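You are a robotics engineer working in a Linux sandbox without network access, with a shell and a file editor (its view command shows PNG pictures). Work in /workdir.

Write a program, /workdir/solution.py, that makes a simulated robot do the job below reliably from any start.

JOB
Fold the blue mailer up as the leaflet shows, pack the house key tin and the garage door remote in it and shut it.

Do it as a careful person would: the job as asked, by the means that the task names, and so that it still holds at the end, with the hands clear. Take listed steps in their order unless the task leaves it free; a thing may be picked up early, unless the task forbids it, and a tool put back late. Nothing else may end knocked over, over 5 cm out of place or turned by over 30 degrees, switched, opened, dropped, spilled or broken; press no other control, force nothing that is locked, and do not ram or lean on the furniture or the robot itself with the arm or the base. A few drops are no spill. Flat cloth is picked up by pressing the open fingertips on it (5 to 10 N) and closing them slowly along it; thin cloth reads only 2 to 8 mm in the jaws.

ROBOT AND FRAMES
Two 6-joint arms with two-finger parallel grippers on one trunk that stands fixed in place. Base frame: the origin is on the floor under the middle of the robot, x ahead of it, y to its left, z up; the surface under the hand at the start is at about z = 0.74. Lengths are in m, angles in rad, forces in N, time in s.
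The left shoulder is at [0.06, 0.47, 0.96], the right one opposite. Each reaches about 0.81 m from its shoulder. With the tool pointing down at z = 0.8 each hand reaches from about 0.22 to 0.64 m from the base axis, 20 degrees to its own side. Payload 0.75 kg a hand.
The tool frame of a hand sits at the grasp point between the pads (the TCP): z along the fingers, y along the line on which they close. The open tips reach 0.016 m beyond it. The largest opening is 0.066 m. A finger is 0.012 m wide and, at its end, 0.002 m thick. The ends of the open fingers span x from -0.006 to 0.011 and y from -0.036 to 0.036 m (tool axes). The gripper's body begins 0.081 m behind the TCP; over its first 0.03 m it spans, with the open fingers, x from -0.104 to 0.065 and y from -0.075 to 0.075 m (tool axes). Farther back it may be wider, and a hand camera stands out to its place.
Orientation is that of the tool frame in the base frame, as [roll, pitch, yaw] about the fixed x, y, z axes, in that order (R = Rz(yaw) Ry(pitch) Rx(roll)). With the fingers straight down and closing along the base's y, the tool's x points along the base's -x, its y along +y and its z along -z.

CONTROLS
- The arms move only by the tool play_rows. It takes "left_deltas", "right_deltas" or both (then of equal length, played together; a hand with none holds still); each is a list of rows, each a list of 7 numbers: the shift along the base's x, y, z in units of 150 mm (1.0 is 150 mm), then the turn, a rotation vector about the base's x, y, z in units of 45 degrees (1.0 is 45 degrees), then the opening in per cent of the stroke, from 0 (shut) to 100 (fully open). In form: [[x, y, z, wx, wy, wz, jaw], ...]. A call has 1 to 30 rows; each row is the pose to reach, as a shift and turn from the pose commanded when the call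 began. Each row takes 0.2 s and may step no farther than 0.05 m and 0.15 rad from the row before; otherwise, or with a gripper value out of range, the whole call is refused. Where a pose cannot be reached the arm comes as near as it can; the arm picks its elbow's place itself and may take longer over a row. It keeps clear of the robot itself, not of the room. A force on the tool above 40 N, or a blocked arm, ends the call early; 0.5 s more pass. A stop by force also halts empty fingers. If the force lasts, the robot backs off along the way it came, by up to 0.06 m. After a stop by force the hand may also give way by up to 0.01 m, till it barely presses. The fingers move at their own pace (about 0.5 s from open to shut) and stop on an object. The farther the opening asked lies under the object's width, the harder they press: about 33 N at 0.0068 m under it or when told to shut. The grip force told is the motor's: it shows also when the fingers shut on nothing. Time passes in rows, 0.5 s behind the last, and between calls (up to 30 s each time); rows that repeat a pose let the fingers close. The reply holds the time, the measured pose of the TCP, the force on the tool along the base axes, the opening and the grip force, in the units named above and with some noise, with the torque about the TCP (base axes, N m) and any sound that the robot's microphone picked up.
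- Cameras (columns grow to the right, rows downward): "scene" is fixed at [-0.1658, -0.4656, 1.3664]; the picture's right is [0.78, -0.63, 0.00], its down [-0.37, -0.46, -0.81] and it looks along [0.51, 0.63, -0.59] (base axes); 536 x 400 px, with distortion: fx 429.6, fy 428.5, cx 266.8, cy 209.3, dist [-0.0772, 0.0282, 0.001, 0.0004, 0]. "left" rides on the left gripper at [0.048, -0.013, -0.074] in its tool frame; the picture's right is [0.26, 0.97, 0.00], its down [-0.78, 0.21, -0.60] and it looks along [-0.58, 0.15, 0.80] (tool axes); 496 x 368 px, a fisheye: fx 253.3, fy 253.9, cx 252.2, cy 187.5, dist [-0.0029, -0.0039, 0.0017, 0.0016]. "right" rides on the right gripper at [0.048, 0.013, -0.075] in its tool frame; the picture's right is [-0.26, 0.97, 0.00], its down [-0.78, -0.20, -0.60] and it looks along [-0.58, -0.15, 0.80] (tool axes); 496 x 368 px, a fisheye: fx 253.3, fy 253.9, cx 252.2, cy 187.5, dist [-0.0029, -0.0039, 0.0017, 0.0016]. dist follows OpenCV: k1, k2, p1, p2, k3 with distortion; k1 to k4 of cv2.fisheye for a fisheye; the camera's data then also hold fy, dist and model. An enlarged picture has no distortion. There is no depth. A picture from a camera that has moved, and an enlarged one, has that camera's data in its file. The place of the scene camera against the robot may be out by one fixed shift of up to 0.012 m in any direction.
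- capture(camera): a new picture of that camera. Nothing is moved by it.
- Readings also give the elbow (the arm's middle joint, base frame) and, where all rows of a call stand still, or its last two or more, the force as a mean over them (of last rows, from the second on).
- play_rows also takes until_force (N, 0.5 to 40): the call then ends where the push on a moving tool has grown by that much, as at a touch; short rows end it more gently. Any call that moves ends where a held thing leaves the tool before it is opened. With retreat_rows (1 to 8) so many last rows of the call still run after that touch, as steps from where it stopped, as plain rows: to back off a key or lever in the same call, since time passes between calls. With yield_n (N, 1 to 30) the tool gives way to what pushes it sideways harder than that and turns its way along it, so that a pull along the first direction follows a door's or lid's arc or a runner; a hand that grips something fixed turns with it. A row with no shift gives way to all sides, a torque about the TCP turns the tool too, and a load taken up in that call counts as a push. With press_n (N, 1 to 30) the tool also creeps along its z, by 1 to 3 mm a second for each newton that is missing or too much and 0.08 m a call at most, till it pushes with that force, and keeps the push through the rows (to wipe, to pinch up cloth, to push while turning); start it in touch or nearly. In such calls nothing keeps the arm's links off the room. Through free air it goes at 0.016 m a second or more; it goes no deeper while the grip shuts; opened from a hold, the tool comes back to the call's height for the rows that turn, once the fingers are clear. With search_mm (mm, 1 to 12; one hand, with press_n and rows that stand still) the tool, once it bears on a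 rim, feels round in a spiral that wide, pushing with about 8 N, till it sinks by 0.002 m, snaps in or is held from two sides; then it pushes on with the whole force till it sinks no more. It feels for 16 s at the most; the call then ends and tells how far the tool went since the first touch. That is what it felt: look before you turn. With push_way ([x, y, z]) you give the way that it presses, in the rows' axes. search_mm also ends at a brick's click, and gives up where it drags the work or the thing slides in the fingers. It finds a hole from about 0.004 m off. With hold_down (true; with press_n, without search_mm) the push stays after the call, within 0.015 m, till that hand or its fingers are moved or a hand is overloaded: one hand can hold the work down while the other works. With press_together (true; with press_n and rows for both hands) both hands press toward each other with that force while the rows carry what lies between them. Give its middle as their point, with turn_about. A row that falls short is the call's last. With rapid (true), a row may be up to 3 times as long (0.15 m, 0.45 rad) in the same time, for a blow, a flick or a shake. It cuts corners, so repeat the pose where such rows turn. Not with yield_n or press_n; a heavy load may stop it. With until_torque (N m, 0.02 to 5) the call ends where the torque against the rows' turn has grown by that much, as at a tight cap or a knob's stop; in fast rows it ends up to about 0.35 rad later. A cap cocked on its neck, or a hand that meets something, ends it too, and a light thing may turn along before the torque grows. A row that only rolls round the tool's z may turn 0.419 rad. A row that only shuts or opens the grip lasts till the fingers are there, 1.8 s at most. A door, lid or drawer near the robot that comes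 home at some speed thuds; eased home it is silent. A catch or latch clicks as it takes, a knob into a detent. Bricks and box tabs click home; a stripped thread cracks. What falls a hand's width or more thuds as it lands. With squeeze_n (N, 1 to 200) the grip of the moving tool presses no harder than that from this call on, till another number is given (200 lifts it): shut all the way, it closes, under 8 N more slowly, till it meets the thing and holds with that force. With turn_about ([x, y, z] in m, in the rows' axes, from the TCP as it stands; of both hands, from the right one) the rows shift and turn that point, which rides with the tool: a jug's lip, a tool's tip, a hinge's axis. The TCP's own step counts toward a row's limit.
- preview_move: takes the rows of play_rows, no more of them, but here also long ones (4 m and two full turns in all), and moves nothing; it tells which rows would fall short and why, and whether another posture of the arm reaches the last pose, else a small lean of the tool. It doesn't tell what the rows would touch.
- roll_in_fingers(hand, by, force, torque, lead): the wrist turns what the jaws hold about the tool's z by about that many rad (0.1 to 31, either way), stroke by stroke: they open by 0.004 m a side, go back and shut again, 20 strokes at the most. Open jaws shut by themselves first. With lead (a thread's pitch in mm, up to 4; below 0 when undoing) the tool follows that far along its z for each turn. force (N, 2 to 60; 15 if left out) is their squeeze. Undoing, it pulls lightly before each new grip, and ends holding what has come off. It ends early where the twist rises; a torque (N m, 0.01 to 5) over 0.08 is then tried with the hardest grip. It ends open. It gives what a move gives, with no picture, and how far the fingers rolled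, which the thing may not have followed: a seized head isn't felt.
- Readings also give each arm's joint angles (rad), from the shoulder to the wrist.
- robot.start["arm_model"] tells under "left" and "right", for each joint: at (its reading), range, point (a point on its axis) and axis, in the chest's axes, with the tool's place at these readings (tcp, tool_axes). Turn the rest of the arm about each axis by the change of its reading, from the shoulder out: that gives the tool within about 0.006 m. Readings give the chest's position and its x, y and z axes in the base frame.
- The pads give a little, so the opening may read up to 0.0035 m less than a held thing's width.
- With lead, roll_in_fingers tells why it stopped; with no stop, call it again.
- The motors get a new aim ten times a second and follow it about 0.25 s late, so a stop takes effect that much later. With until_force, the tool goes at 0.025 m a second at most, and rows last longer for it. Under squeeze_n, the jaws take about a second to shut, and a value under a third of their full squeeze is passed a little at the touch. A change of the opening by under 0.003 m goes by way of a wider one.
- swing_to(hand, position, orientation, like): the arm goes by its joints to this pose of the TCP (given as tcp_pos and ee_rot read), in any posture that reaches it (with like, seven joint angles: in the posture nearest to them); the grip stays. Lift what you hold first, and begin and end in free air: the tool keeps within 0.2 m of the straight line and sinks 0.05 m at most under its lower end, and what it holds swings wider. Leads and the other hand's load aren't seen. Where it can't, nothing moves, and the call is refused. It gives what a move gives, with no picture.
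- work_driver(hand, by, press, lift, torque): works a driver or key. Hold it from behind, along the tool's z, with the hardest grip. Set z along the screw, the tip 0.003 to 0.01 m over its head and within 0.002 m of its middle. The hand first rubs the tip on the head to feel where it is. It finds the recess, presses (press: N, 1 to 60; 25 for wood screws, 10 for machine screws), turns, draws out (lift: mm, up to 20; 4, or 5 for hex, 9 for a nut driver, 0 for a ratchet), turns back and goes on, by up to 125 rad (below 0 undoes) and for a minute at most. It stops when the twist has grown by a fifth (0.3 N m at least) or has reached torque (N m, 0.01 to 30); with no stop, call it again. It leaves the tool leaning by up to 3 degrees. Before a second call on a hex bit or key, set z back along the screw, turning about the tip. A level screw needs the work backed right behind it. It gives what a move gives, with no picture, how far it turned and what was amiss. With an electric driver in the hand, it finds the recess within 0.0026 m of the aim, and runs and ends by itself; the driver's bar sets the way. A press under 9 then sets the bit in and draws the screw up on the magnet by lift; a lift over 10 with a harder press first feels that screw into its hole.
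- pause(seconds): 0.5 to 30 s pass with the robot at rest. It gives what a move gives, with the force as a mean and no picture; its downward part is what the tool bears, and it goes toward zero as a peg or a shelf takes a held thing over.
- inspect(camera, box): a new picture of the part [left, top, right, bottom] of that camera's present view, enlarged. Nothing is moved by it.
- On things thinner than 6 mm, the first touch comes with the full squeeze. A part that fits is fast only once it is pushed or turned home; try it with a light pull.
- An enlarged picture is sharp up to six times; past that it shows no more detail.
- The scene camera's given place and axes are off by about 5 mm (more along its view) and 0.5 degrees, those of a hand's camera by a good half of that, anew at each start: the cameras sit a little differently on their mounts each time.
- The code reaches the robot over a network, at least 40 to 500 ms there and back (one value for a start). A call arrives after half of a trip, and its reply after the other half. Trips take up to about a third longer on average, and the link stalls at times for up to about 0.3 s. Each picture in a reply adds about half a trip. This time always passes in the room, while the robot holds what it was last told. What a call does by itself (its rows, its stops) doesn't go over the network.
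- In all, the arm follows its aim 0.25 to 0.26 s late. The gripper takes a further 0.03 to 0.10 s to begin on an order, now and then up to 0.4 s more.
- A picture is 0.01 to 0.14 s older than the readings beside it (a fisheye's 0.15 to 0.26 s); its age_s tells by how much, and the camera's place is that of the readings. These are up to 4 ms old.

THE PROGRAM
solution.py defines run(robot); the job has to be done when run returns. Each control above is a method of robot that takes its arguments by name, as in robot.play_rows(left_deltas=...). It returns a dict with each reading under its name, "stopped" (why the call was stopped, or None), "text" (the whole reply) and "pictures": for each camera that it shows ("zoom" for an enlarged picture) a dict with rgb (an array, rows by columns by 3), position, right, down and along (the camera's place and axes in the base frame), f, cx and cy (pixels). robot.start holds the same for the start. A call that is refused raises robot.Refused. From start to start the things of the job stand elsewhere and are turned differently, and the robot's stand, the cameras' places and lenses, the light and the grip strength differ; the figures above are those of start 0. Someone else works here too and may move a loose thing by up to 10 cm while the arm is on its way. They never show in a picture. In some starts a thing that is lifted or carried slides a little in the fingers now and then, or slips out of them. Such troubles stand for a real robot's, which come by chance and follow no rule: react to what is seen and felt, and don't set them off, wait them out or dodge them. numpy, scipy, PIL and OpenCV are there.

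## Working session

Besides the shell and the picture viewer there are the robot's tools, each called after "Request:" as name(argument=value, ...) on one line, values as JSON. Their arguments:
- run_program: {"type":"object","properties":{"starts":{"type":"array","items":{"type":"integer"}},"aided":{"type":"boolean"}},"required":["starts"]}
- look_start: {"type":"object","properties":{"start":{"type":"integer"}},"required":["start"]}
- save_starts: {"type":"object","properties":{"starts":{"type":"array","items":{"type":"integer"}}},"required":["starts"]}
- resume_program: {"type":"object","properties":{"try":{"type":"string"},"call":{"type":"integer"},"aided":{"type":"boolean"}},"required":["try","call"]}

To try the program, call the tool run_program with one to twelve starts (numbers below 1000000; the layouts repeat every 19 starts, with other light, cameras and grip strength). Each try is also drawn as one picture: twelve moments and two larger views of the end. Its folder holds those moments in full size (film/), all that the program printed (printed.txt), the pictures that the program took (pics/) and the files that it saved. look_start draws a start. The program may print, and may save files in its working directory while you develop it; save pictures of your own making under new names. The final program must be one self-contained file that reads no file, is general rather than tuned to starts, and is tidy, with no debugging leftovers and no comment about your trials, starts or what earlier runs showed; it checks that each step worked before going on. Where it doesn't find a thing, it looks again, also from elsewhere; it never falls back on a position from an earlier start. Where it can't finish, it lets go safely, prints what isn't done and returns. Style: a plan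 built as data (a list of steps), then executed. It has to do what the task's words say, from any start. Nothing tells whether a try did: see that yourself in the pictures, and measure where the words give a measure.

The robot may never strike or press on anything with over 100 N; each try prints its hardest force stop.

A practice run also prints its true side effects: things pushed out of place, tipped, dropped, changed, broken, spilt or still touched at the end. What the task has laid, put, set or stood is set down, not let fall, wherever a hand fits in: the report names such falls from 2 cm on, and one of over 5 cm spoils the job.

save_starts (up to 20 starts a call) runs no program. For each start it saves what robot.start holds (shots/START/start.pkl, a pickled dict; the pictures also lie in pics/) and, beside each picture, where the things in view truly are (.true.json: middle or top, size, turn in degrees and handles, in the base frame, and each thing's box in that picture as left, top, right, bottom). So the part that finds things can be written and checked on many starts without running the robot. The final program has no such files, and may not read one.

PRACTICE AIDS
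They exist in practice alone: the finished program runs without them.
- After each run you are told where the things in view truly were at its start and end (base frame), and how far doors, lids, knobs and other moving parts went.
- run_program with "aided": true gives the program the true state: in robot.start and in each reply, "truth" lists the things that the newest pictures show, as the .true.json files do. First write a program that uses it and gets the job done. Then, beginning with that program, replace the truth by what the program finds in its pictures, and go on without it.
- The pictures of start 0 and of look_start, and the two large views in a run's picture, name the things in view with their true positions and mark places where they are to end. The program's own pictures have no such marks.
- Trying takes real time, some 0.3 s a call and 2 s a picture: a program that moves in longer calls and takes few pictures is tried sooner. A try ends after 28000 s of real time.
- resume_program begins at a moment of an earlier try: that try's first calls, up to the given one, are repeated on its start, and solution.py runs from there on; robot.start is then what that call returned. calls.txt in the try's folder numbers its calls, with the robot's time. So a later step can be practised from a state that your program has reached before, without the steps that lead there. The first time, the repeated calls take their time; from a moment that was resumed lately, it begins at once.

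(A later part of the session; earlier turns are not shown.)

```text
truly, at the end (base frame, m): blue mailer middle [0.34, -0.036, 0.741], turned -120.0 degrees; house key tin middle [0.344, -0.029, 0.751], turned -121.0 degrees; blue mailer inside top [0.344, -0.038, 0.743], turned -120.0 degrees; garage door remote middle [0.341, -0.033, 0.767], turned 60.0 degrees; blue mailer left lid wing middle [0.432, 0.007, 0.847], turned to 60.4 degrees (shut 90.0, open 0.0); blue mailer right lid wing middle [0.356, -0.122, 0.848], turned to 103.2 degrees (shut 90.0, open 0.0); blue mailer tuck flap middle [0.433, -0.089, 0.901], turned to -0.4 degrees (shut 90.0, open 0.0); blue mailer lid middle [0.405, -0.073, 0.839], turned to -19.8 degrees (shut 90.0, open 0.0); blue mailer left wall top middle [0.38, 0.034, 0.8], turned to 89.2 degrees (shut 90.0, open 0.0); blue mailer right wall top middle [0.301, -0.106, 0.8], turned to 88.4 degrees (shut 90.0, open 0.0); blue mailer left back ear middle [0.406, 0.019, 0.771], turned to 89.3 degrees (shut 90.0, open 0.0); blue mailer left outer wall middle [0.382, 0.037, 0.771], turned to 89.4 degrees (shut 90.0, open 0.0); blue mailer left inner wall middle [0.378, 0.031, 0.771], turned to 90.1 degrees (shut 90.0, open 0.0); blue mailer right back ear middle [0.327, -0.12, 0.771], turned to 89.3 degrees (shut 90.0, open 0.0); blue mailer right outer wall middle [0.299, -0.108, 0.771], turned to 89.4 degrees (shut 90.0, open 0.0); blue mailer right inner wall middle [0.302, -0.102, 0.772], turned to 90.9 degrees (shut 90.0, open 0.0)
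truly, parts that move: blue mailer left wall top turns from 90 (shut) to 0 (open) degrees: -0 at the start, -0 to 91.2 on the way, 89.2 at the end; blue mailer left outer wall turns from 90 (shut) to 0 (open) degrees: -0 at the start, -0 to 90.5 on the way, 89.4 at the end; blue mailer left inner wall turns from 90 (shut) to 0 (open) degrees: -0 at the start, -0 to 112.7 on the way, 90.1 at the end; blue mailer left front ear turns from 90 (shut) to 0 (open) degrees: -0 at the start, -63.8 to 145.5 on the way, 89.3 at the end; blue mailer left back ear turns from 90 (shut) to 0 (open) degrees: 0 at the start, -32 to 172 on the way, 89.3 at the end; blue mailer right front ear turns from 90 (shut) to 0 (open) degrees: -0 at the start, -85.1 to 149 on the way, 89.3 at the end; blue mailer front wall turns from 90 (shut) to 0 (open) degrees: 0 at the start, -1.1 to 157 on the way, 82.3 at the end; blue mailer back wall turns from 90 (shut) to 0 (open) degrees: -0 at the start, -0.5 to 149.6 on the way, 82.4 at the end
Could not fold the wings in: it found no way there; nothing moved
Could not tuck the flap in: the left wing is not clamped on the lid
Could not tuck the flap in: the left wing is not clamped on the lid
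Not done: tuck the flap in; shut the lid; square the front wall
t 807.5

start 48: the program ran to its end; ended at 992 s after 562 calls; force stops 0; side effects: none; picture: runs/072_start48/film.png
truly, at the start (base frame, m): blue mailer middle [0.409, 0.117, 0.742], turned -93.0 degrees; house key tin middle [0.368, 0.359, 0.75], turned -38.0 degrees; blue mailer inside top [0.413, 0.116, 0.743], turned -93.0 degrees; garage door remote middle [0.395, -0.259, 0.748], turned 34.0 degrees; blue mailer right inner wall middle [0.401, -0.06, 0.742], turned to -0.0 degrees (shut 90.0, open 0.0); blue mailer right wall top middle [0.403, -0.028, 0.742], turned to -0.0 degrees (shut 90.0, open 0.0); blue mailer right front ear middle [0.331, 0.02, 0.742], turned to -0.0 degrees (shut 90.0, open 0.0); blue mailer right outer wall middle [0.404, 0.004, 0.742], turned to -0.0 degrees (shut 90.0, open 0.0); blue mailer right back ear middle [0.479, 0.013, 0.742], turned to -0.0 degrees (shut 90.0, open 0.0); blue mailer left inner wall middle [0.417, 0.293, 0.741], turned to -0.0 degrees (shut 90.0, open 0.0); blue mailer left wall top middle [0.416, 0.261, 0.742], turned to -0.0 degrees (shut 90.0, open 0.0); blue mailer left outer wall middle [0.414, 0.229, 0.742], turned to 0.0 degrees (shut 90.0, open 0.0); blue mailer left front ear middle [0.34, 0.22, 0.742], turned to -0.0 degrees (shut 90.0, open 0.0); blue mailer front wall middle [0.334, 0.12, 0.742], turned to 0.0 degrees (shut 90.0, open 0.0); blue mailer left back ear middle [0.488, 0.213, 0.742], turned to 0.0 degrees (shut 90.0, open 0.0); blue mailer right lid wing middle [0.554, 0.017, 0.742], turned to -0.0 degrees (shut 90.0, open 0.0)
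truly, at the end (base frame, m): blue mailer middle [0.4, 0.02, 0.741], turned -99.0 degrees; house key tin middle [0.395, 0.022, 0.751], turned -96.0 degrees; blue mailer inside top [0.404, 0.02, 0.743], turned -99.0 degrees; garage door remote middle [0.397, 0.017, 0.767], turned 82.0 degrees; blue mailer left wall top middle [0.413, 0.1, 0.799], turned to 91.6 degrees (shut 90.0, open 0.0); blue mailer left outer wall middle [0.413, 0.103, 0.771], turned to 89.5 degrees (shut 90.0, open 0.0); blue mailer left front ear middle [0.386, 0.104, 0.769], turned to 89.4 degrees (shut 90.0, open 0.0); blue mailer left inner wall middle [0.412, 0.096, 0.771], turned to 87.7 degrees (shut 90.0, open 0.0); blue mailer left lid wing middle [0.413, 0.086, 0.777], turned to 103.2 degrees (shut 90.0, open 0.0); blue mailer lid middle [0.401, 0.02, 0.797], turned to 92.4 degrees (shut 90.0, open 0.0); blue mailer right wall top middle [0.387, -0.059, 0.799], turned to 91.6 degrees (shut 90.0, open 0.0); blue mailer front wall middle [0.354, 0.028, 0.77], turned to 89.1 degrees (shut 90.0, open 0.0); blue mailer tuck flap middle [0.357, 0.027, 0.769], turned to 87.0 degrees (shut 90.0, open 0.0); blue mailer back wall middle [0.446, 0.013, 0.771], turned to 90.5 degrees (shut 90.0, open 0.0); blue mailer right front ear middle [0.361, -0.054, 0.769], turned to 89.4 degrees (shut 90.0, open 0.0); blue mailer right outer wall middle [0.387, -0.062, 0.771], turned to 89.5 degrees (shut 90.0, open 0.0)
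truly, parts that move: blue mailer right inner wall turns from 90 (shut) to 0 (open) degrees: -0 at the start, -0 to 109.8 on the way, 87.7 at the end; blue mailer right wall top turns from 90 (shut) to 0 (open) degrees: -0 at the start, -0.3 to 98.7 on the way, 91.6 at the end; blue mailer right front ear turns from 90 (shut) to 0 (open) degrees: -0 at the start, -86.3 to 149.4 on the way, 89.4 at the end; blue mailer right outer wall turns from 90 (shut) to 0 (open) degrees: -0 at the start, -1.7 to 90.5 on the way, 89.5 at the end; blue mailer right back ear turns from 90 (shut) to 0 (open) degrees: -0 at the start, -58.7 to 172 on the way, 89.4 at the end; blue mailer left inner wall turns from 90 (shut) to 0 (open) degrees: -0 at the start, -0.1 to 109.8 on the way, 87.7 at the end; blue mailer left wall top turns from 90 (shut) to 0 (open) degrees: -0 at the start, -0.1 to 98.8 on the way, 91.6 at the end; blue mailer left outer wall turns from 90 (shut) to 0 (open) degrees: 0 at the start, -0.1 to 90.5 on the way, 89.5 at the end
Could not clear the tin out of the way: the house key tin has slipped out
Could not square the front wall: the lid has come open again
Could not square the front wall: the lid has come open again
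Not done: square the front wall
t 991.6

start 49: the program ran to its end; ended at 837 s after 485 calls; force stops 0; side effects: none; picture: runs/072_start49/film.png
truly, at the start (base frame, m): blue mailer middle [0.37, 0.053, 0.741], turned -97.0 degrees; house key tin middle [0.443, 0.358, 0.748], turned 157.0 degrees; blue mailer inside top [0.373, 0.052, 0.743], turned -97.0 degrees; garage door remote middle [0.381, -0.262, 0.748], turned -5.0 degrees; blue mailer left front ear middle [0.308, 0.161, 0.741], turned to -0.0 degrees (shut 90.0, open 0.0); blue mailer left outer wall middle [0.383, 0.164, 0.741], turned to -0.0 degrees (shut 90.0, open 0.0); blue mailer left wall top middle [0.387, 0.197, 0.741], turned to -0.0 degrees (shut 90.0, open 0.0); blue mailer left inner wall middle [0.39, 0.228, 0.741], turned to -0.0 degrees (shut 90.0, open 0.0); blue mailer front wall middle [0.295, 0.062, 0.741], turned to 0.0 degrees (shut 90.0, open 0.0); blue mailer left back ear middle [0.455, 0.143, 0.741], turned to 0.0 degrees (shut 90.0, open 0.0); blue mailer right front ear middle [0.284, -0.038, 0.741], turned to -0.0 degrees (shut 90.0, open 0.0); blue mailer right wall top middle [0.353, -0.091, 0.741], turned to -0.0 degrees (shut 90.0, open 0.0); blue mailer right outer wall middle [0.356, -0.059, 0.741], turned to -0.0 degrees (shut 90.0, open 0.0); blue mailer right inner wall middle [0.349, -0.122, 0.741], turned to -0.0 degrees (shut 90.0, open 0.0); blue mailer back wall middle [0.445, 0.044, 0.741], turned to -0.0 degrees (shut 90.0, open 0.0); blue mailer right back ear middle [0.431, -0.055, 0.741], turned to 0.0 degrees (shut 90.0, open 0.0)
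truly, at the end (base frame, m): blue mailer middle [0.392, 0.011, 0.741], turned -100.0 degrees; house key tin middle [0.389, 0.013, 0.751], turned 81.0 degrees; blue mailer inside top [0.396, 0.011, 0.743], turned -100.0 degrees; garage door remote middle [0.386, 0.008, 0.767], turned 81.0 degrees; blue mailer right wall top middle [0.377, -0.068, 0.8], turned to 87.6 degrees (shut 90.0, open 0.0); blue mailer right front ear middle [0.351, -0.063, 0.769], turned to 89.4 degrees (shut 90.0, open 0.0); blue mailer right outer wall middle [0.377, -0.071, 0.771], turned to 89.5 degrees (shut 90.0, open 0.0); blue mailer left wall top middle [0.406, 0.09, 0.8], turned to 88.7 degrees (shut 90.0, open 0.0); blue mailer right inner wall middle [0.378, -0.064, 0.772], turned to 91.7 degrees (shut 90.0, open 0.0); blue mailer right lid wing middle [0.382, -0.055, 0.777], turned to 103.2 degrees (shut 90.0, open 0.0); blue mailer right back ear middle [0.403, -0.072, 0.769], turned to 89.4 degrees (shut 90.0, open 0.0); blue mailer left outer wall middle [0.406, 0.094, 0.771], turned to 89.5 degrees (shut 90.0, open 0.0); blue mailer left inner wall middle [0.405, 0.087, 0.771], turned to 90.6 degrees (shut 90.0, open 0.0); blue mailer left front ear middle [0.379, 0.095, 0.769], turned to 89.4 degrees (shut 90.0, open 0.0); blue mailer left lid wing middle [0.405, 0.077, 0.777], turned to 103.3 degrees (shut 90.0, open 0.0); blue mailer lid middle [0.392, 0.011, 0.797], turned to 91.8 degrees (shut 90.0, open 0.0)
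truly, parts that move: blue mailer left front ear turns from 90 (shut) to 0 (open) degrees: -0 at the start, -68.3 to 145.8 on the way, 89.4 at the end; blue mailer left outer wall turns from 90 (shut) to 0 (open) degrees: -0 at the start, -0.2 to 90.5 on the way, 89.5 at the end; blue mailer left wall top turns from 90 (shut) to 0 (open) degrees: -0 at the start, -0 to 89.5 on the way, 88.7 at the end; blue mailer left inner wall turns from 90 (shut) to 0 (open) degrees: -0 at the start, -0 to 111 on the way, 90.6 at the end; blue mailer front wall turns from 90 (shut) to 0 (open) degrees: 0 at the start, -1.1 to 158.2 on the way, 89.2 at the end; blue mailer left back ear turns from 90 (shut) to 0 (open) degrees: 0 at the start, -36.9 to 172 on the way, 89.4 at the end; blue mailer right front ear turns from 90 (shut) to 0 (open) degrees: -0 at the start, -89.2 to 149.3 on the way, 89.4 at the end; blue mailer right wall top turns from 90 (shut) to 0 (open) degrees: -0 at the start, -0 to 89.6 on the way, 87.6 at the end
t 836.7

start 50: the program ran to its end; ended at 1156 s after 545 calls; force stops 0; side effects: none; picture: runs/072_start50/film.png
truly, at the start (base frame, m): blue mailer middle [0.37, 0.03, 0.741], turned -69.0 degrees; house key tin middle [0.396, 0.36, 0.748], turned -164.0 degrees; blue mailer inside top [0.374, 0.031, 0.743], turned -69.0 degrees; garage door remote middle [0.354, -0.279, 0.748], turned 49.0 degrees; blue mailer right front ear middle [0.337, -0.09, 0.741], turned to -0.0 degrees (shut 90.0, open 0.0); blue mailer front wall middle [0.3, 0.003, 0.741], turned to 0.0 degrees (shut 90.0, open 0.0); blue mailer left wall top middle [0.318, 0.165, 0.741], turned to -0.0 degrees (shut 90.0, open 0.0); blue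 mailer left outer wall middle [0.329, 0.135, 0.741], turned to -0.0 degrees (shut 90.0, open 0.0); blue mailer left inner wall middle [0.306, 0.194, 0.741], turned to -0.0 degrees (shut 90.0, open 0.0); blue mailer left front ear middle [0.265, 0.097, 0.741], turned to -0.0 degrees (shut 90.0, open 0.0); blue mailer left back ear middle [0.403, 0.15, 0.741], turned to 0.0 degrees (shut 90.0, open 0.0); blue mailer right outer wall middle [0.411, -0.075, 0.741], turned to -0.0 degrees (shut 90.0, open 0.0); blue mailer right wall top middle [0.422, -0.105, 0.741], turned to -0.0 degrees (shut 90.0, open 0.0); blue mailer right inner wall middle [0.434, -0.134, 0.741], turned to -0.0 degrees (shut 90.0, open 0.0); blue mailer left lid wing middle [0.476, 0.17, 0.741], turned to 0.0 degrees (shut 90.0, open 0.0); blue mailer back wall middle [0.441, 0.057, 0.741], turned to -0.0 degrees (shut 90.0, open 0.0)
truly, at the end (base frame, m): blue mailer middle [0.395, 0.027, 0.741], turned -98.0 degrees; house key tin middle [0.391, 0.031, 0.751], turned 83.0 degrees; blue mailer inside top [0.399, 0.027, 0.743], turned -98.0 degrees; garage door remote middle [0.39, 0.027, 0.767], turned 82.0 degrees; blue mailer right wall top middle [0.383, -0.052, 0.8], turned to 89.3 degrees (shut 90.0, open 0.0); blue mailer right front ear middle [0.357, -0.048, 0.769], turned to 89.4 degrees (shut 90.0, open 0.0); blue mailer right outer wall middle [0.383, -0.055, 0.771], turned to 89.5 degrees (shut 90.0, open 0.0); blue mailer right inner wall middle [0.384, -0.048, 0.771], turned to 90.0 degrees (shut 90.0, open 0.0); blue mailer right lid wing middle [0.387, -0.039, 0.777], turned to 103.1 degrees (shut 90.0, open 0.0); blue mailer right back ear middle [0.409, -0.056, 0.769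], turned to 89.4 degrees (shut 90.0, open 0.0); blue mailer lid middle [0.396, 0.027, 0.797], turned to 91.9 degrees (shut 90.0, open 0.0); blue mailer front wall middle [0.349, 0.034, 0.77], turned to 89.1 degrees (shut 90.0, open 0.0); blue mailer tuck flap middle [0.352, 0.034, 0.769], turned to 87.7 degrees (shut 90.0, open 0.0); blue mailer back wall middle [0.441, 0.021, 0.771], turned to 91.1 degrees (shut 90.0, open 0.0); blue mailer left wall top middle [0.407, 0.107, 0.8], turned to 89.3 degrees (shut 90.0, open 0.0); blue mailer left outer wall middle [0.407, 0.11, 0.771], turned to 89.5 degrees (shut 90.0, open 0.0)
truly, parts that move: blue mailer right front ear turns from 90 (shut) to 0 (open) degrees: -0 at the start, -88.4 to 148.4 on the way, 89.4 at the end; blue mailer front wall turns from 90 (shut) to 0 (open) degrees: 0 at the start, -0.2 to 158.4 on the way, 89.1 at the end; blue mailer left wall top turns from 90 (shut) to 0 (open) degrees: -0 at the start, -0 to 94.4 on the way, 89.3 at the end; blue mailer left outer wall turns from 90 (shut) to 0 (open) degrees: -0 at the start, -0.9 to 90.5 on the way, 89.5 at the end; blue mailer left inner wall turns from 90 (shut) to 0 (open) degrees: -0 at the start, -0 to 112.4 on the way, 89.9 at the end; blue mailer left front ear turns from 90 (shut) to 0 (open) degrees: -0 at the start, -69 to 146.8 on the way, 89.4 at the end; blue mailer left back ear turns from 90 (shut) to 0 (open) degrees: 0 at the start, -39.5 to 172 on the way, 89.4 at the end; blue mailer right outer wall turns from 90 (shut) to 0 (open) degrees: -0 at the start, -1.6 to 90.6 on the way, 89.5 at the end
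Could not fold the left front ear in: the left front ear has not stayed in
Could not square the front wall: the lid has come open again
t 1155.4

start 51: the program ran to its end; ended at 900 s after 501 calls; force stops 0; side effects: none; picture: runs/072_start51/film.png
truly, at the start (base frame, m): blue mailer middle [0.433, 0.089, 0.742], turned -54.0 degrees; house key tin middle [0.436, 0.322, 0.748], turned 135.0 degrees; blue mailer inside top [0.437, 0.091, 0.743], turned -54.0 degrees; garage door remote middle [0.429, -0.267, 0.748], turned -106.0 degrees; blue mailer right front ear middle [0.433, -0.036, 0.742], turned to -0.0 degrees (shut 90.0, open 0.0); blue mailer front wall middle [0.373, 0.044, 0.742], turned to -0.0 degrees (shut 90.0, open 0.0); blue mailer right outer wall middle [0.5, -0.002, 0.742], turned to -0.0 degrees (shut 90.0, open 0.0); blue mailer right wall top middle [0.519, -0.028, 0.742], turned to -0.0 degrees (shut 90.0, open 0.0); blue mailer right inner wall middle [0.538, -0.053, 0.742], turned to -0.0 degrees (shut 90.0, open 0.0); blue mailer left front ear middle [0.315, 0.125, 0.742], turned to -0.0 degrees (shut 90.0, open 0.0); blue mailer left inner wall middle [0.329, 0.231, 0.742], turned to -0.0 degrees (shut 90.0, open 0.0); blue mailer left wall top middle [0.347, 0.205, 0.742], turned to -0.0 degrees (shut 90.0, open 0.0); blue mailer left outer wall middle [0.367, 0.179, 0.742], turned to -0.0 degrees (shut 90.0, open 0.0); blue mailer left back ear middle [0.434, 0.213, 0.742], turned to 0.0 degrees (shut 90.0, open 0.0); blue mailer right back ear middle [0.552, 0.052, 0.742], turned to -0.0 degrees (shut 90.0, open 0.0); blue mailer back wall middle [0.494, 0.134, 0.742], turned to -0.0 degrees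 (shut 90.0, open 0.0)
truly, at the end (base frame, m): blue mailer middle [0.393, 0.01, 0.741], turned -99.0 degrees; house key tin middle [0.394, 0.011, 0.751], turned 84.0 degrees; blue mailer inside top [0.397, 0.01, 0.743], turned -99.0 degrees; garage door remote middle [0.393, 0.008, 0.767], turned -98.0 degrees; blue mailer right wall top middle [0.381, -0.069, 0.8], turned to 89.3 degrees (shut 90.0, open 0.0); blue mailer right front ear middle [0.355, -0.065, 0.769], turned to 89.4 degrees (shut 90.0, open 0.0); blue mailer right outer wall middle [0.381, -0.072, 0.771], turned to 89.5 degrees (shut 90.0, open 0.0); blue mailer right inner wall middle [0.382, -0.065, 0.771], turned to 90.0 degrees (shut 90.0, open 0.0); blue mailer right lid wing middle [0.385, -0.057, 0.777], turned to 103.3 degrees (shut 90.0, open 0.0); blue mailer left wall top middle [0.405, 0.089, 0.8], turned to 89.6 degrees (shut 90.0, open 0.0); blue mailer right back ear middle [0.407, -0.073, 0.768], turned to 89.4 degrees (shut 90.0, open 0.0); blue mailer left outer wall middle [0.406, 0.093, 0.771], turned to 89.5 degrees (shut 90.0, open 0.0); blue mailer left inner wall middle [0.405, 0.086, 0.771], turned to 89.7 degrees (shut 90.0, open 0.0); blue mailer left front ear middle [0.379, 0.093, 0.769], turned to 89.4 degrees (shut 90.0, open 0.0); blue mailer left lid wing middle [0.405, 0.076, 0.777], turned to 103.3 degrees (shut 90.0, open 0.0); blue mailer lid middle [0.394, 0.01, 0.797], turned to 91.7 degrees (shut 90.0, open 0.0)
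truly, parts that move: blue mailer right front ear turns from 90 (shut) to 0 (open) degrees: -0 at the start, -66.5 to 149 on the way, 89.4 at the end; blue mailer front wall turns from 90 (shut) to 0 (open) degrees: -0 at the start, -1.2 to 157.6 on the way, 89.2 at the end; blue mailer right outer wall turns from 90 (shut) to 0 (open) degrees: -0 at the start, -0 to 90.6 on the way, 89.5 at the end; blue mailer right wall top turns from 90 (shut) to 0 (open) degrees: -0 at the start, -0.3 to 91.1 on the way, 89.3 at the end; blue mailer right inner wall turns from 90 (shut) to 0 (open) degrees: -0 at the start, -0 to 109.4 on the way, 90 at the end; blue mailer left front ear turns from 90 (shut) to 0 (open) degrees: -0 at the start, -93 to 149.4 on the way, 89.4 at the end; blue mailer left inner wall turns from 90 (shut) to 0 (open) degrees: -0 at the start, -0 to 109.5 on the way, 89.7 at the end; blue mailer left wall top turns from 90 (shut) to 0 (open) degrees: -0 at the start, -0 to 91.8 on the way, 89.6 at the end
t 900.2

start 52: the program ran to its end; ended at 901 s after 528 calls; force stops 0; side effects: none; picture: runs/072_start52/film.png
truly, at the start (base frame, m): blue mailer middle [0.412, 0.166, 0.742], turned -74.0 degrees; house key tin middle [0.389, 0.427, 0.748], turned 95.0 degrees; blue mailer inside top [0.416, 0.167, 0.743], turned -74.0 degrees; garage door remote middle [0.373, -0.275, 0.748], turned -129.0 degrees; blue mailer right front ear middle [0.368, 0.049, 0.742], turned to -0.0 degrees (shut 90.0, open 0.0); blue mailer left front ear middle [0.313, 0.242, 0.742], turned to -0.0 degrees (shut 90.0, open 0.0); blue mailer left wall top middle [0.372, 0.305, 0.742], turned to -0.0 degrees (shut 90.0, open 0.0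); blue mailer left outer wall middle [0.381, 0.274, 0.742], turned to -0.0 degrees (shut 90.0, open 0.0); blue mailer left inner wall middle [0.364, 0.335, 0.742], turned to -0.0 degrees (shut 90.0, open 0.0); blue mailer right wall top middle [0.451, 0.026, 0.742], turned to -0.0 degrees (shut 90.0, open 0.0); blue mailer right inner wall middle [0.46, -0.004, 0.742], turned to -0.0 degrees (shut 90.0, open 0.0); blue mailer right outer wall middle [0.442, 0.057, 0.742], turned to -0.0 degrees (shut 90.0, open 0.0); blue mailer front wall middle [0.339, 0.145, 0.742], turned to -0.0 degrees (shut 90.0, open 0.0); blue mailer left back ear middle [0.456, 0.282, 0.742], turned to 0.0 degrees (shut 90.0, open 0.0); blue mailer back wall middle [0.485, 0.186, 0.742], turned to -0.0 degrees (shut 90.0, open 0.0); blue mailer right back ear middle [0.51, 0.089, 0.742], turned to -0.0 degrees (shut 90.0, open 0.0)
truly, at the end (base frame, m): blue mailer middle [0.399, 0.021, 0.741], turned -96.0 degrees; house key tin middle [0.392, 0.026, 0.751], turned 83.0 degrees; blue mailer inside top [0.403, 0.021, 0.743], turned -96.0 degrees; garage door remote middle [0.391, 0.021, 0.767], turned -98.0 degrees; blue mailer right wall top middle [0.39, -0.059, 0.8], turned to 89.8 degrees (shut 90.0, open 0.0); blue mailer right front ear middle [0.363, -0.055, 0.769], turned to 89.4 degrees (shut 90.0, open 0.0); blue mailer right outer wall middle [0.39, -0.062, 0.771], turned to 89.5 degrees (shut 90.0, open 0.0); blue mailer right inner wall middle [0.391, -0.055, 0.771], turned to 89.5 degrees (shut 90.0, open 0.0); blue mailer right lid wing middle [0.393, -0.046, 0.777], turned to 103.2 degrees (shut 90.0, open 0.0); blue mailer right back ear middle [0.416, -0.061, 0.768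], turned to 89.4 degrees (shut 90.0, open 0.0); blue mailer lid middle [0.399, 0.021, 0.797], turned to 91.6 degrees (shut 90.0, open 0.0); blue mailer front wall middle [0.352, 0.026, 0.77], turned to 89.1 degrees (shut 90.0, open 0.0); blue mailer tuck flap middle [0.355, 0.026, 0.769], turned to 87.9 degrees (shut 90.0, open 0.0); blue mailer back wall middle [0.445, 0.016, 0.771], turned to 91.3 degrees (shut 90.0, open 0.0); blue mailer left wall top middle [0.408, 0.101, 0.8], turned to 89.8 degrees (shut 90.0, open 0.0); blue mailer left lid wing middle [0.408, 0.088, 0.777], turned to 103.2 degrees (shut 90.0, open 0.0)
truly, parts that move: blue mailer right front ear turns from 90 (shut) to 0 (open) degrees: -0 at the start, -64.4 to 146.4 on the way, 89.4 at the end; blue mailer left front ear turns from 90 (shut) to 0 (open) degrees: -0 at the start, -85 to 150.3 on the way, 89.4 at the end; blue mailer left wall top turns from 90 (shut) to 0 (open) degrees: -0 at the start, -0 to 97.5 on the way, 89.8 at the end; blue mailer left outer wall turns from 90 (shut) to 0 (open) degrees: -0 at the start, -1 to 90.5 on the way, 89.5 at the end; blue mailer left inner wall turns from 90 (shut) to 0 (open) degrees: -0 at the start, -0 to 110 on the way, 89.3 at the end; blue mailer right wall top turns from 90 (shut) to 0 (open) degrees: -0 at the start, -0.1 to 97.6 on the way, 89.8 at the end; blue mailer right inner wall turns from 90 (shut) to 0 (open) degrees: -0 at the start, -0 to 111.8 on the way, 89.5 at the end; blue mailer right outer wall turns from 90 (shut) to 0 (open) degrees: -0 at the start, -0.1 to 90.5 on the way, 89.5 at the end
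Could not square the front wall: the lid has come open again
t 900.6

start 53: the program ran to its end; ended at 974 s after 485 calls; force stops 0; side effects: none; picture: runs/072_start53/film.png
truly, at the start (base frame, m): blue mailer middle [0.392, 0.038, 0.741], turned -72.0 degrees; house key tin middle [0.394, 0.426, 0.748], turned -29.0 degrees; blue mailer inside top [0.396, 0.039, 0.743], turned -72.0 degrees; garage door remote middle [0.449, -0.241, 0.748], turned -80.0 degrees; blue mailer left inner wall middle [0.336, 0.205, 0.741], turned to -0.0 degrees (shut 90.0, open 0.0); blue mailer left wall top middle [0.346, 0.175, 0.741], turned to -0.0 degrees (shut 90.0, open 0.0); blue mailer left outer wall middle [0.357, 0.145, 0.741], turned to -0.0 degrees (shut 90.0, open 0.0); blue mailer left back ear middle [0.431, 0.156, 0.741], turned to 0.0 degrees (shut 90.0, open 0.0); blue mailer right front ear middle [0.353, -0.08, 0.741], turned to -0.0 degrees (shut 90.0, open 0.0); blue mailer front wall middle [0.321, 0.014, 0.741], turned to 0.0 degrees (shut 90.0, open 0.0); blue mailer left front ear middle [0.29, 0.109, 0.741], turned to -0.0 degrees (shut 90.0, open 0.0); blue mailer left lid wing middle [0.504, 0.173, 0.741], turned to 0.0 degrees (shut 90.0, open 0.0); blue mailer right outer wall middle [0.428, -0.069, 0.741], turned to -0.0 degrees (shut 90.0, open 0.0); blue mailer right wall top middle [0.438, -0.099, 0.741], turned to -0.0 degrees (shut 90.0, open 0.0); blue mailer right inner wall middle [0.448, -0.129, 0.741], turned to -0.0 degrees (shut 90.0, open 0.0); blue mailer back wall middle [0.464, 0.062, 0.741], turned to -0.0 degrees (shut 90.0, open 0.0)
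truly, at the end (base frame, m): blue mailer middle [0.382, 0.01, 0.741], turned -99.0 degrees; house key tin middle [0.378, 0.014, 0.751], turned -98.0 degrees; blue mailer inside top [0.386, 0.01, 0.743], turned -99.0 degrees; garage door remote middle [0.374, 0.012, 0.767], turned -98.0 degrees; blue mailer right wall top middle [0.369, -0.069, 0.799], turned to 92.1 degrees (shut 90.0, open 0.0); blue mailer right front ear middle [0.343, -0.065, 0.769], turned to 89.4 degrees (shut 90.0, open 0.0); blue mailer right outer wall middle [0.369, -0.072, 0.771], turned to 89.5 degrees (shut 90.0, open 0.0); blue mailer right inner wall middle [0.37, -0.065, 0.771], turned to 87.2 degrees (shut 90.0, open 0.0); blue mailer right lid wing middle [0.373, -0.056, 0.777], turned to 103.2 degrees (shut 90.0, open 0.0); blue mailer left wall top middle [0.394, 0.09, 0.799], turned to 92.1 degrees (shut 90.0, open 0.0); blue mailer left outer wall middle [0.395, 0.093, 0.771], turned to 89.5 degrees (shut 90.0, open 0.0); blue mailer left inner wall middle [0.394, 0.086, 0.771], turned to 87.1 degrees (shut 90.0, open 0.0); blue mailer left front ear middle [0.368, 0.094, 0.769], turned to 89.4 degrees (shut 90.0, open 0.0); blue mailer left lid wing middle [0.394, 0.077, 0.777], turned to 103.2 degrees (shut 90.0, open 0.0); blue mailer lid middle [0.382, 0.01, 0.797], turned to 91.6 degrees (shut 90.0, open 0.0); blue mailer front wall middle [0.336, 0.018, 0.77], turned to 89.1 degrees (shut 90.0, open 0.0)
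truly, parts that move: blue mailer left inner wall turns from 90 (shut) to 0 (open) degrees: -0 at the start, -0 to 109.7 on the way, 87.1 at the end; blue mailer left wall top turns from 90 (shut) to 0 (open) degrees: -0 at the start, -0 to 96.5 on the way, 92.1 at the end; blue mailer left outer wall turns from 90 (shut) to 0 (open) degrees: -0 at the start, -1.8 to 90.5 on the way, 89.5 at the end; blue mailer left back ear turns from 90 (shut) to 0 (open) degrees: 0 at the start, -59.2 to 172 on the way, 89.4 at the end; blue mailer right front ear turns from 90 (shut) to 0 (open) degrees: -0 at the start, -46 to 148.7 on the way, 89.4 at the end; blue mailer front wall turns from 90 (shut) to 0 (open) degrees: 0 at the start, -0.5 to 151.6 on the way, 89.1 at the end; blue mailer left front ear turns from 90 (shut) to 0 (open) degrees: -0 at the start, -85.2 to 146.5 on the way, 89.4 at the end; blue mailer left lid wing turns from 90 (shut) to 0 (open) degrees: 0 at the start, -0.9 to 172 on the way, 103.2 at the end
t 974.1

start 54: the program ran to its end; ended at 1115 s after 568 calls; force stops 0; side effects: none; picture: runs/072_start54/film.png
truly, at the start (base frame, m): blue mailer middle [0.407, 0.115, 0.742], turned -139.0 degrees; house key tin middle [0.452, 0.313, 0.748], turned -60.0 degrees; blue mailer inside top [0.409, 0.112, 0.743], turned -139.0 degrees; garage door remote middle [0.322, -0.259, 0.748], turned -159.0 degrees; blue mailer front wall middle [0.357, 0.172, 0.742], turned to -0.0 degrees (shut 90.0, open 0.0); blue mailer right back ear middle [0.38, -0.006, 0.742], turned to -0.0 degrees (shut 90.0, open 0.0); blue mailer left front ear middle [0.433, 0.237, 0.742], turned to -0.0 degrees (shut 90.0, open 0.0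); blue mailer right lid wing middle [0.435, -0.058, 0.742], turned to -0.0 degrees (shut 90.0, open 0.0); blue mailer right inner wall middle [0.274, -0.001, 0.742], turned to -0.0 degrees (shut 90.0, open 0.0); blue mailer right wall top middle [0.298, 0.02, 0.742], turned to -0.0 degrees (shut 90.0, open 0.0); blue mailer right outer wall middle [0.322, 0.041, 0.742], turned to -0.0 degrees (shut 90.0, open 0.0); blue mailer left outer wall middle [0.491, 0.19, 0.742], turned to -0.0 degrees (shut 90.0, open 0.0); blue mailer right front ear middle [0.283, 0.105, 0.742], turned to -0.0 degrees (shut 90.0, open 0.0); blue mailer left wall top middle [0.516, 0.211, 0.742], turned to -0.0 degrees (shut 90.0, open 0.0); blue mailer back wall middle [0.456, 0.059, 0.742], turned to -0.0 degrees (shut 90.0, open 0.0); blue mailer lid middle [0.505, 0.003, 0.742], turned to -0.0 degrees (shut 90.0, open 0.0)
truly, at the end (base frame, m): blue mailer middle [0.377, 0.009, 0.741], turned -97.0 degrees; house key tin middle [0.375, 0.013, 0.751], turned -98.0 degrees; blue mailer inside top [0.381, 0.008, 0.743], turned -97.0 degrees; garage door remote middle [0.376, 0.006, 0.767], turned -98.0 degrees; blue mailer right wall top middle [0.366, -0.071, 0.8], turned to 89.7 degrees (shut 90.0, open 0.0); blue mailer left wall top middle [0.387, 0.088, 0.8], turned to 90.4 degrees (shut 90.0, open 0.0); blue mailer right front ear middle [0.337, -0.067, 0.771], turned to 89.3 degrees (shut 90.0, open 0.0); blue mailer right outer wall middle [0.366, -0.074, 0.771], turned to 89.5 degrees (shut 90.0, open 0.0); blue mailer right inner wall middle [0.367, -0.067, 0.771], turned to 89.6 degrees (shut 90.0, open 0.0); blue mailer right lid wing middle [0.37, -0.058, 0.777], turned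 to 103.2 degrees (shut 90.0, open 0.0); blue mailer right back ear middle [0.392, -0.074, 0.768], turned to 89.4 degrees (shut 90.0, open 0.0); blue mailer left outer wall middle [0.387, 0.092, 0.771], turned to 89.5 degrees (shut 90.0, open 0.0); blue mailer left front ear middle [0.358, 0.092, 0.771], turned to 89.3 degrees (shut 90.0, open 0.0); blue mailer left inner wall middle [0.386, 0.085, 0.771], turned to 88.9 degrees (shut 90.0, open 0.0); blue mailer left lid wing middle [0.387, 0.075, 0.777], turned to 103.3 degrees (shut 90.0, open 0.0); blue mailer lid middle [0.377, 0.009, 0.797], turned to 91.6 degrees (shut 90.0, open 0.0)
truly, parts that move: blue mailer front wall turns from 90 (shut) to 0 (open) degrees: -0 at the start, -1.6 to 155.9 on the way, 83.9 at the end; blue mailer right back ear turns from 90 (shut) to 0 (open) degrees: -0 at the start, -40.3 to 172 on the way, 89.4 at the end; blue mailer left front ear turns from 90 (shut) to 0 (open) degrees: -0 at the start, -88.4 to 150 on the way, 89.3 at the end; blue mailer right lid wing turns from 90 (shut) to 0 (open) degrees: -0 at the start, -3.5 to 172 on the way, 103.2 at the end; blue mailer right inner wall turns from 90 (shut) to 0 (open) degrees: -0 at the start, -0 to 111.2 on the way, 89.6 at the end; blue mailer right wall top turns from 90 (shut) to 0 (open) degrees: -0 at the start, -0.3 to 91.8 on the way, 89.7 at the end; blue mailer right outer wall turns from 90 (shut) to 0 (open) degrees: -0 at the start, -0 to 90.6 on the way, 89.5 at the end; blue mailer left outer wall turns from 90 (shut) to 0 (open) degrees: -0 at the start, -1.3 to 90.5 on the way, 89.5 at the end
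Could not pack the remote: the garage door remote has slipped out
Could not shut the lid: the lid does not stay shut
Could not shut the lid: the lid does not stay shut
Not done: shut the lid; square the front wall
t 1114.6

start 55: the program ran to its end; ended at 885 s after 511 calls; force stops 0; side effects: none; picture: runs/072_start55/film.png
truly, at the start (base frame, m): blue mailer middle [0.387, 0.031, 0.741], turned -63.0 degrees; house key tin middle [0.507, 0.363, 0.748], turned -81.0 degrees; blue mailer inside top [0.391, 0.032, 0.743], turned -63.0 degrees; garage door remote middle [0.356, -0.316, 0.748], turned 147.0 degrees; blue mailer right front ear middle [0.368, -0.092, 0.741], turned to -0.0 degrees (shut 90.0, open 0.0); blue mailer front wall middle [0.321, -0.004, 0.741], turned to 0.0 degrees (shut 90.0, open 0.0); blue mailer right outer wall middle [0.439, -0.069, 0.741], turned to -0.0 degrees (shut 90.0, open 0.0); blue mailer right wall top middle [0.454, -0.098, 0.741], turned to -0.0 degrees (shut 90.0, open 0.0); blue mailer left inner wall middle [0.306, 0.187, 0.741], turned to -0.0 degrees (shut 90.0, open 0.0); blue mailer left wall top middle [0.321, 0.159, 0.741], turned to -0.0 degrees (shut 90.0, open 0.0); blue mailer right inner wall middle [0.468, -0.126, 0.741], turned to -0.0 degrees (shut 90.0, open 0.0); blue mailer left back ear middle [0.407, 0.153, 0.741], turned to 0.0 degrees (shut 90.0, open 0.0); blue mailer left outer wall middle [0.336, 0.131, 0.741], turned to -0.0 degrees (shut 90.0, open 0.0); blue mailer left lid wing middle [0.477, 0.182, 0.741], turned to 0.0 degrees (shut 90.0, open 0.0); blue mailer right back ear middle [0.499, -0.024, 0.741], turned to 0.0 degrees (shut 90.0, open 0.0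); blue mailer left front ear middle [0.276, 0.085, 0.741], turned to -0.0 degrees (shut 90.0, open 0.0)
truly, at the end (base frame, m): blue mailer middle [0.399, 0.015, 0.741], turned -94.0 degrees; house key tin middle [0.394, 0.023, 0.751], turned -95.0 degrees; blue mailer inside top [0.403, 0.014, 0.743], turned -94.0 degrees; garage door remote middle [0.392, 0.017, 0.767], turned -95.0 degrees; blue mailer right wall top middle [0.392, -0.065, 0.799], turned to 92.5 degrees (shut 90.0, open 0.0); blue mailer right front ear middle [0.366, -0.063, 0.769], turned to 89.4 degrees (shut 90.0, open 0.0); blue mailer right outer wall middle [0.392, -0.069, 0.771], turned to 89.5 degrees (shut 90.0, open 0.0); blue mailer right inner wall middle [0.393, -0.061, 0.771], turned to 86.7 degrees (shut 90.0, open 0.0); blue mailer right lid wing middle [0.395, -0.052, 0.777], turned to 103.1 degrees (shut 90.0, open 0.0); blue mailer right back ear middle [0.418, -0.067, 0.768], turned to 89.4 degrees (shut 90.0, open 0.0); blue mailer lid middle [0.399, 0.015, 0.797], turned to 91.7 degrees (shut 90.0, open 0.0); blue mailer front wall middle [0.352, 0.018, 0.77], turned to 89.2 degrees (shut 90.0, open 0.0); blue mailer tuck flap middle [0.355, 0.018, 0.769], turned to 87.8 degrees (shut 90.0, open 0.0); blue mailer back wall middle [0.444, 0.011, 0.771], turned to 91.2 degrees (shut 90.0, open 0.0); blue mailer left wall top middle [0.405, 0.095, 0.799], turned to 92.5 degrees (shut 90.0, open 0.0); blue mailer left lid wing middle [0.406, 0.082, 0.777], turned to 103.2 degrees (shut 90.0, open 0.0)
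truly, parts that move: blue mailer right front ear turns from 90 (shut) to 0 (open) degrees: -0 at the start, -90.3 to 149.1 on the way, 89.4 at the end; blue mailer front wall turns from 90 (shut) to 0 (open) degrees: 0 at the start, -1.3 to 157 on the way, 89.2 at the end; blue mailer right outer wall turns from 90 (shut) to 0 (open) degrees: -0 at the start, -0.8 to 90.6 on the way, 89.5 at the end; blue mailer right wall top turns from 90 (shut) to 0 (open) degrees: -0 at the start, -0 to 94.9 on the way, 92.5 at the end; blue mailer left inner wall turns from 90 (shut) to 0 (open) degrees: -0 at the start, -0 to 110.5 on the way, 86.7 at the end; blue mailer left wall top turns from 90 (shut) to 0 (open) degrees: -0 at the start, -0 to 95 on the way, 92.5 at the end; blue mailer right inner wall turns from 90 (shut) to 0 (open) degrees: -0 at the start, -0 to 111.5 on the way, 86.7 at the end; blue mailer left back ear turns from 90 (shut) to 0 (open) degrees: 0 at the start, -39 to 172 on the way, 89.4 at the end
Could not square the front wall: the lid has come open again
t 884.9

start 56: the program ran to its end; ended at 948 s after 511 calls; force stops 0; side effects: none; picture: runs/072_start56/film.png
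truly, at the start (base frame, m): blue mailer middle [0.418, 0.03, 0.741], turned -66.0 degrees; house key tin middle [0.368, 0.341, 0.748], turned 126.0 degrees; blue mailer inside top [0.422, 0.031, 0.743], turned -66.0 degrees; garage door remote middle [0.382, -0.226, 0.748], turned 14.0 degrees; blue mailer left inner wall middle [0.345, 0.19, 0.741], turned to -0.0 degrees (shut 90.0, open 0.0); blue mailer left wall top middle [0.358, 0.162, 0.741], turned to -0.0 degrees (shut 90.0, open 0.0); blue mailer left back ear middle [0.444, 0.151, 0.741], turned to 0.0 degrees (shut 90.0, open 0.0); blue mailer left outer wall middle [0.372, 0.132, 0.741], turned to -0.0 degrees (shut 90.0, open 0.0); blue mailer left lid wing middle [0.516, 0.176, 0.741], turned to 0.0 degrees (shut 90.0, open 0.0); blue mailer left front ear middle [0.31, 0.09, 0.741], turned to -0.0 degrees (shut 90.0, open 0.0); blue mailer back wall middle [0.487, 0.061, 0.741], turned to -0.0 degrees (shut 90.0, open 0.0); blue mailer lid middle [0.554, 0.091, 0.741], turned to -0.0 degrees (shut 90.0, open 0.0); blue mailer right front ear middle [0.392, -0.092, 0.741], turned to -0.0 degrees (shut 90.0, open 0.0); blue mailer front wall middle [0.35, -0.001, 0.741], turned to 0.0 degrees (shut 90.0, open 0.0); blue mailer tuck flap middle [0.618, 0.12, 0.741], turned to -0.0 degrees (shut 90.0, open 0.0); blue mailer right outer wall middle [0.465, -0.073, 0.741], turned to -0.0 degrees (shut 90.0, open 0.0)
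truly, at the end (base frame, m): blue mailer middle [0.388, 0.022, 0.741], turned -98.0 degrees; house key tin middle [0.386, 0.022, 0.751], turned 84.0 degrees; blue mailer inside top [0.392, 0.021, 0.743], turned -98.0 degrees; garage door remote middle [0.383, 0.019, 0.767], turned 82.0 degrees; blue mailer left wall top middle [0.399, 0.101, 0.8], turned to 88.8 degrees (shut 90.0, open 0.0); blue mailer left outer wall middle [0.4, 0.105, 0.771], turned to 89.5 degrees (shut 90.0, open 0.0); blue mailer left inner wall middle [0.399, 0.098, 0.771], turned to 90.5 degrees (shut 90.0, open 0.0); blue mailer left front ear middle [0.373, 0.105, 0.769], turned to 89.4 degrees (shut 90.0, open 0.0); blue mailer left lid wing middle [0.4, 0.088, 0.777], turned to 103.3 degrees (shut 90.0, open 0.0); blue mailer lid middle [0.389, 0.022, 0.797], turned to 92.3 degrees (shut 90.0, open 0.0); blue mailer right wall top middle [0.377, -0.058, 0.8], turned to 88.0 degrees (shut 90.0, open 0.0); blue mailer back wall middle [0.434, 0.015, 0.771], turned to 90.6 degrees (shut 90.0, open 0.0); blue mailer tuck flap middle [0.345, 0.028, 0.769], turned to 87.1 degrees (shut 90.0, open 0.0); blue mailer front wall middle [0.342, 0.029, 0.77], turned to 89.8 degrees (shut 90.0, open 0.0); blue mailer right outer wall middle [0.376, -0.061, 0.771], turned to 89.5 degrees (shut 90.0, open 0.0); blue mailer right front ear middle [0.35, -0.054, 0.769], turned to 89.4 degrees (shut 90.0, open 0.0)
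truly, parts that move: blue mailer left inner wall turns from 90 (shut) to 0 (open) degrees: -0 at the start, -0 to 112.2 on the way, 90.5 at the end; blue mailer left wall top turns from 90 (shut) to 0 (open) degrees: -0 at the start, -0 to 90.7 on the way, 88.8 at the end; blue mailer left back ear turns from 90 (shut) to 0 (open) degrees: 0 at the start, -35 to 172 on the way, 89.4 at the end; blue mailer left outer wall turns from 90 (shut) to 0 (open) degrees: -0 at the start, -1.4 to 90.5 on the way, 89.5 at the end; blue mailer left lid wing turns from 90 (shut) to 0 (open) degrees: 0 at the start, -6.9 to 172 on the way, 103.3 at the end; blue mailer left front ear turns from 90 (shut) to 0 (open) degrees: -0 at the start, -89.2 to 148.6 on the way, 89.4 at the end; blue mailer back wall turns from 90 (shut) to 0 (open) degrees: -0 at the start, -0.5 to 150.2 on the way, 90.6 at the end; blue mailer lid turns from 90 (shut) to 0 (open) degrees: -0 at the start, -103.6 to 97.4 on the way, 92.3 at the end
Could not square the front wall: the lid has come open again
Could not square the front wall: the lid does not stay shut
Not done: square the front wall
t 947.9
```

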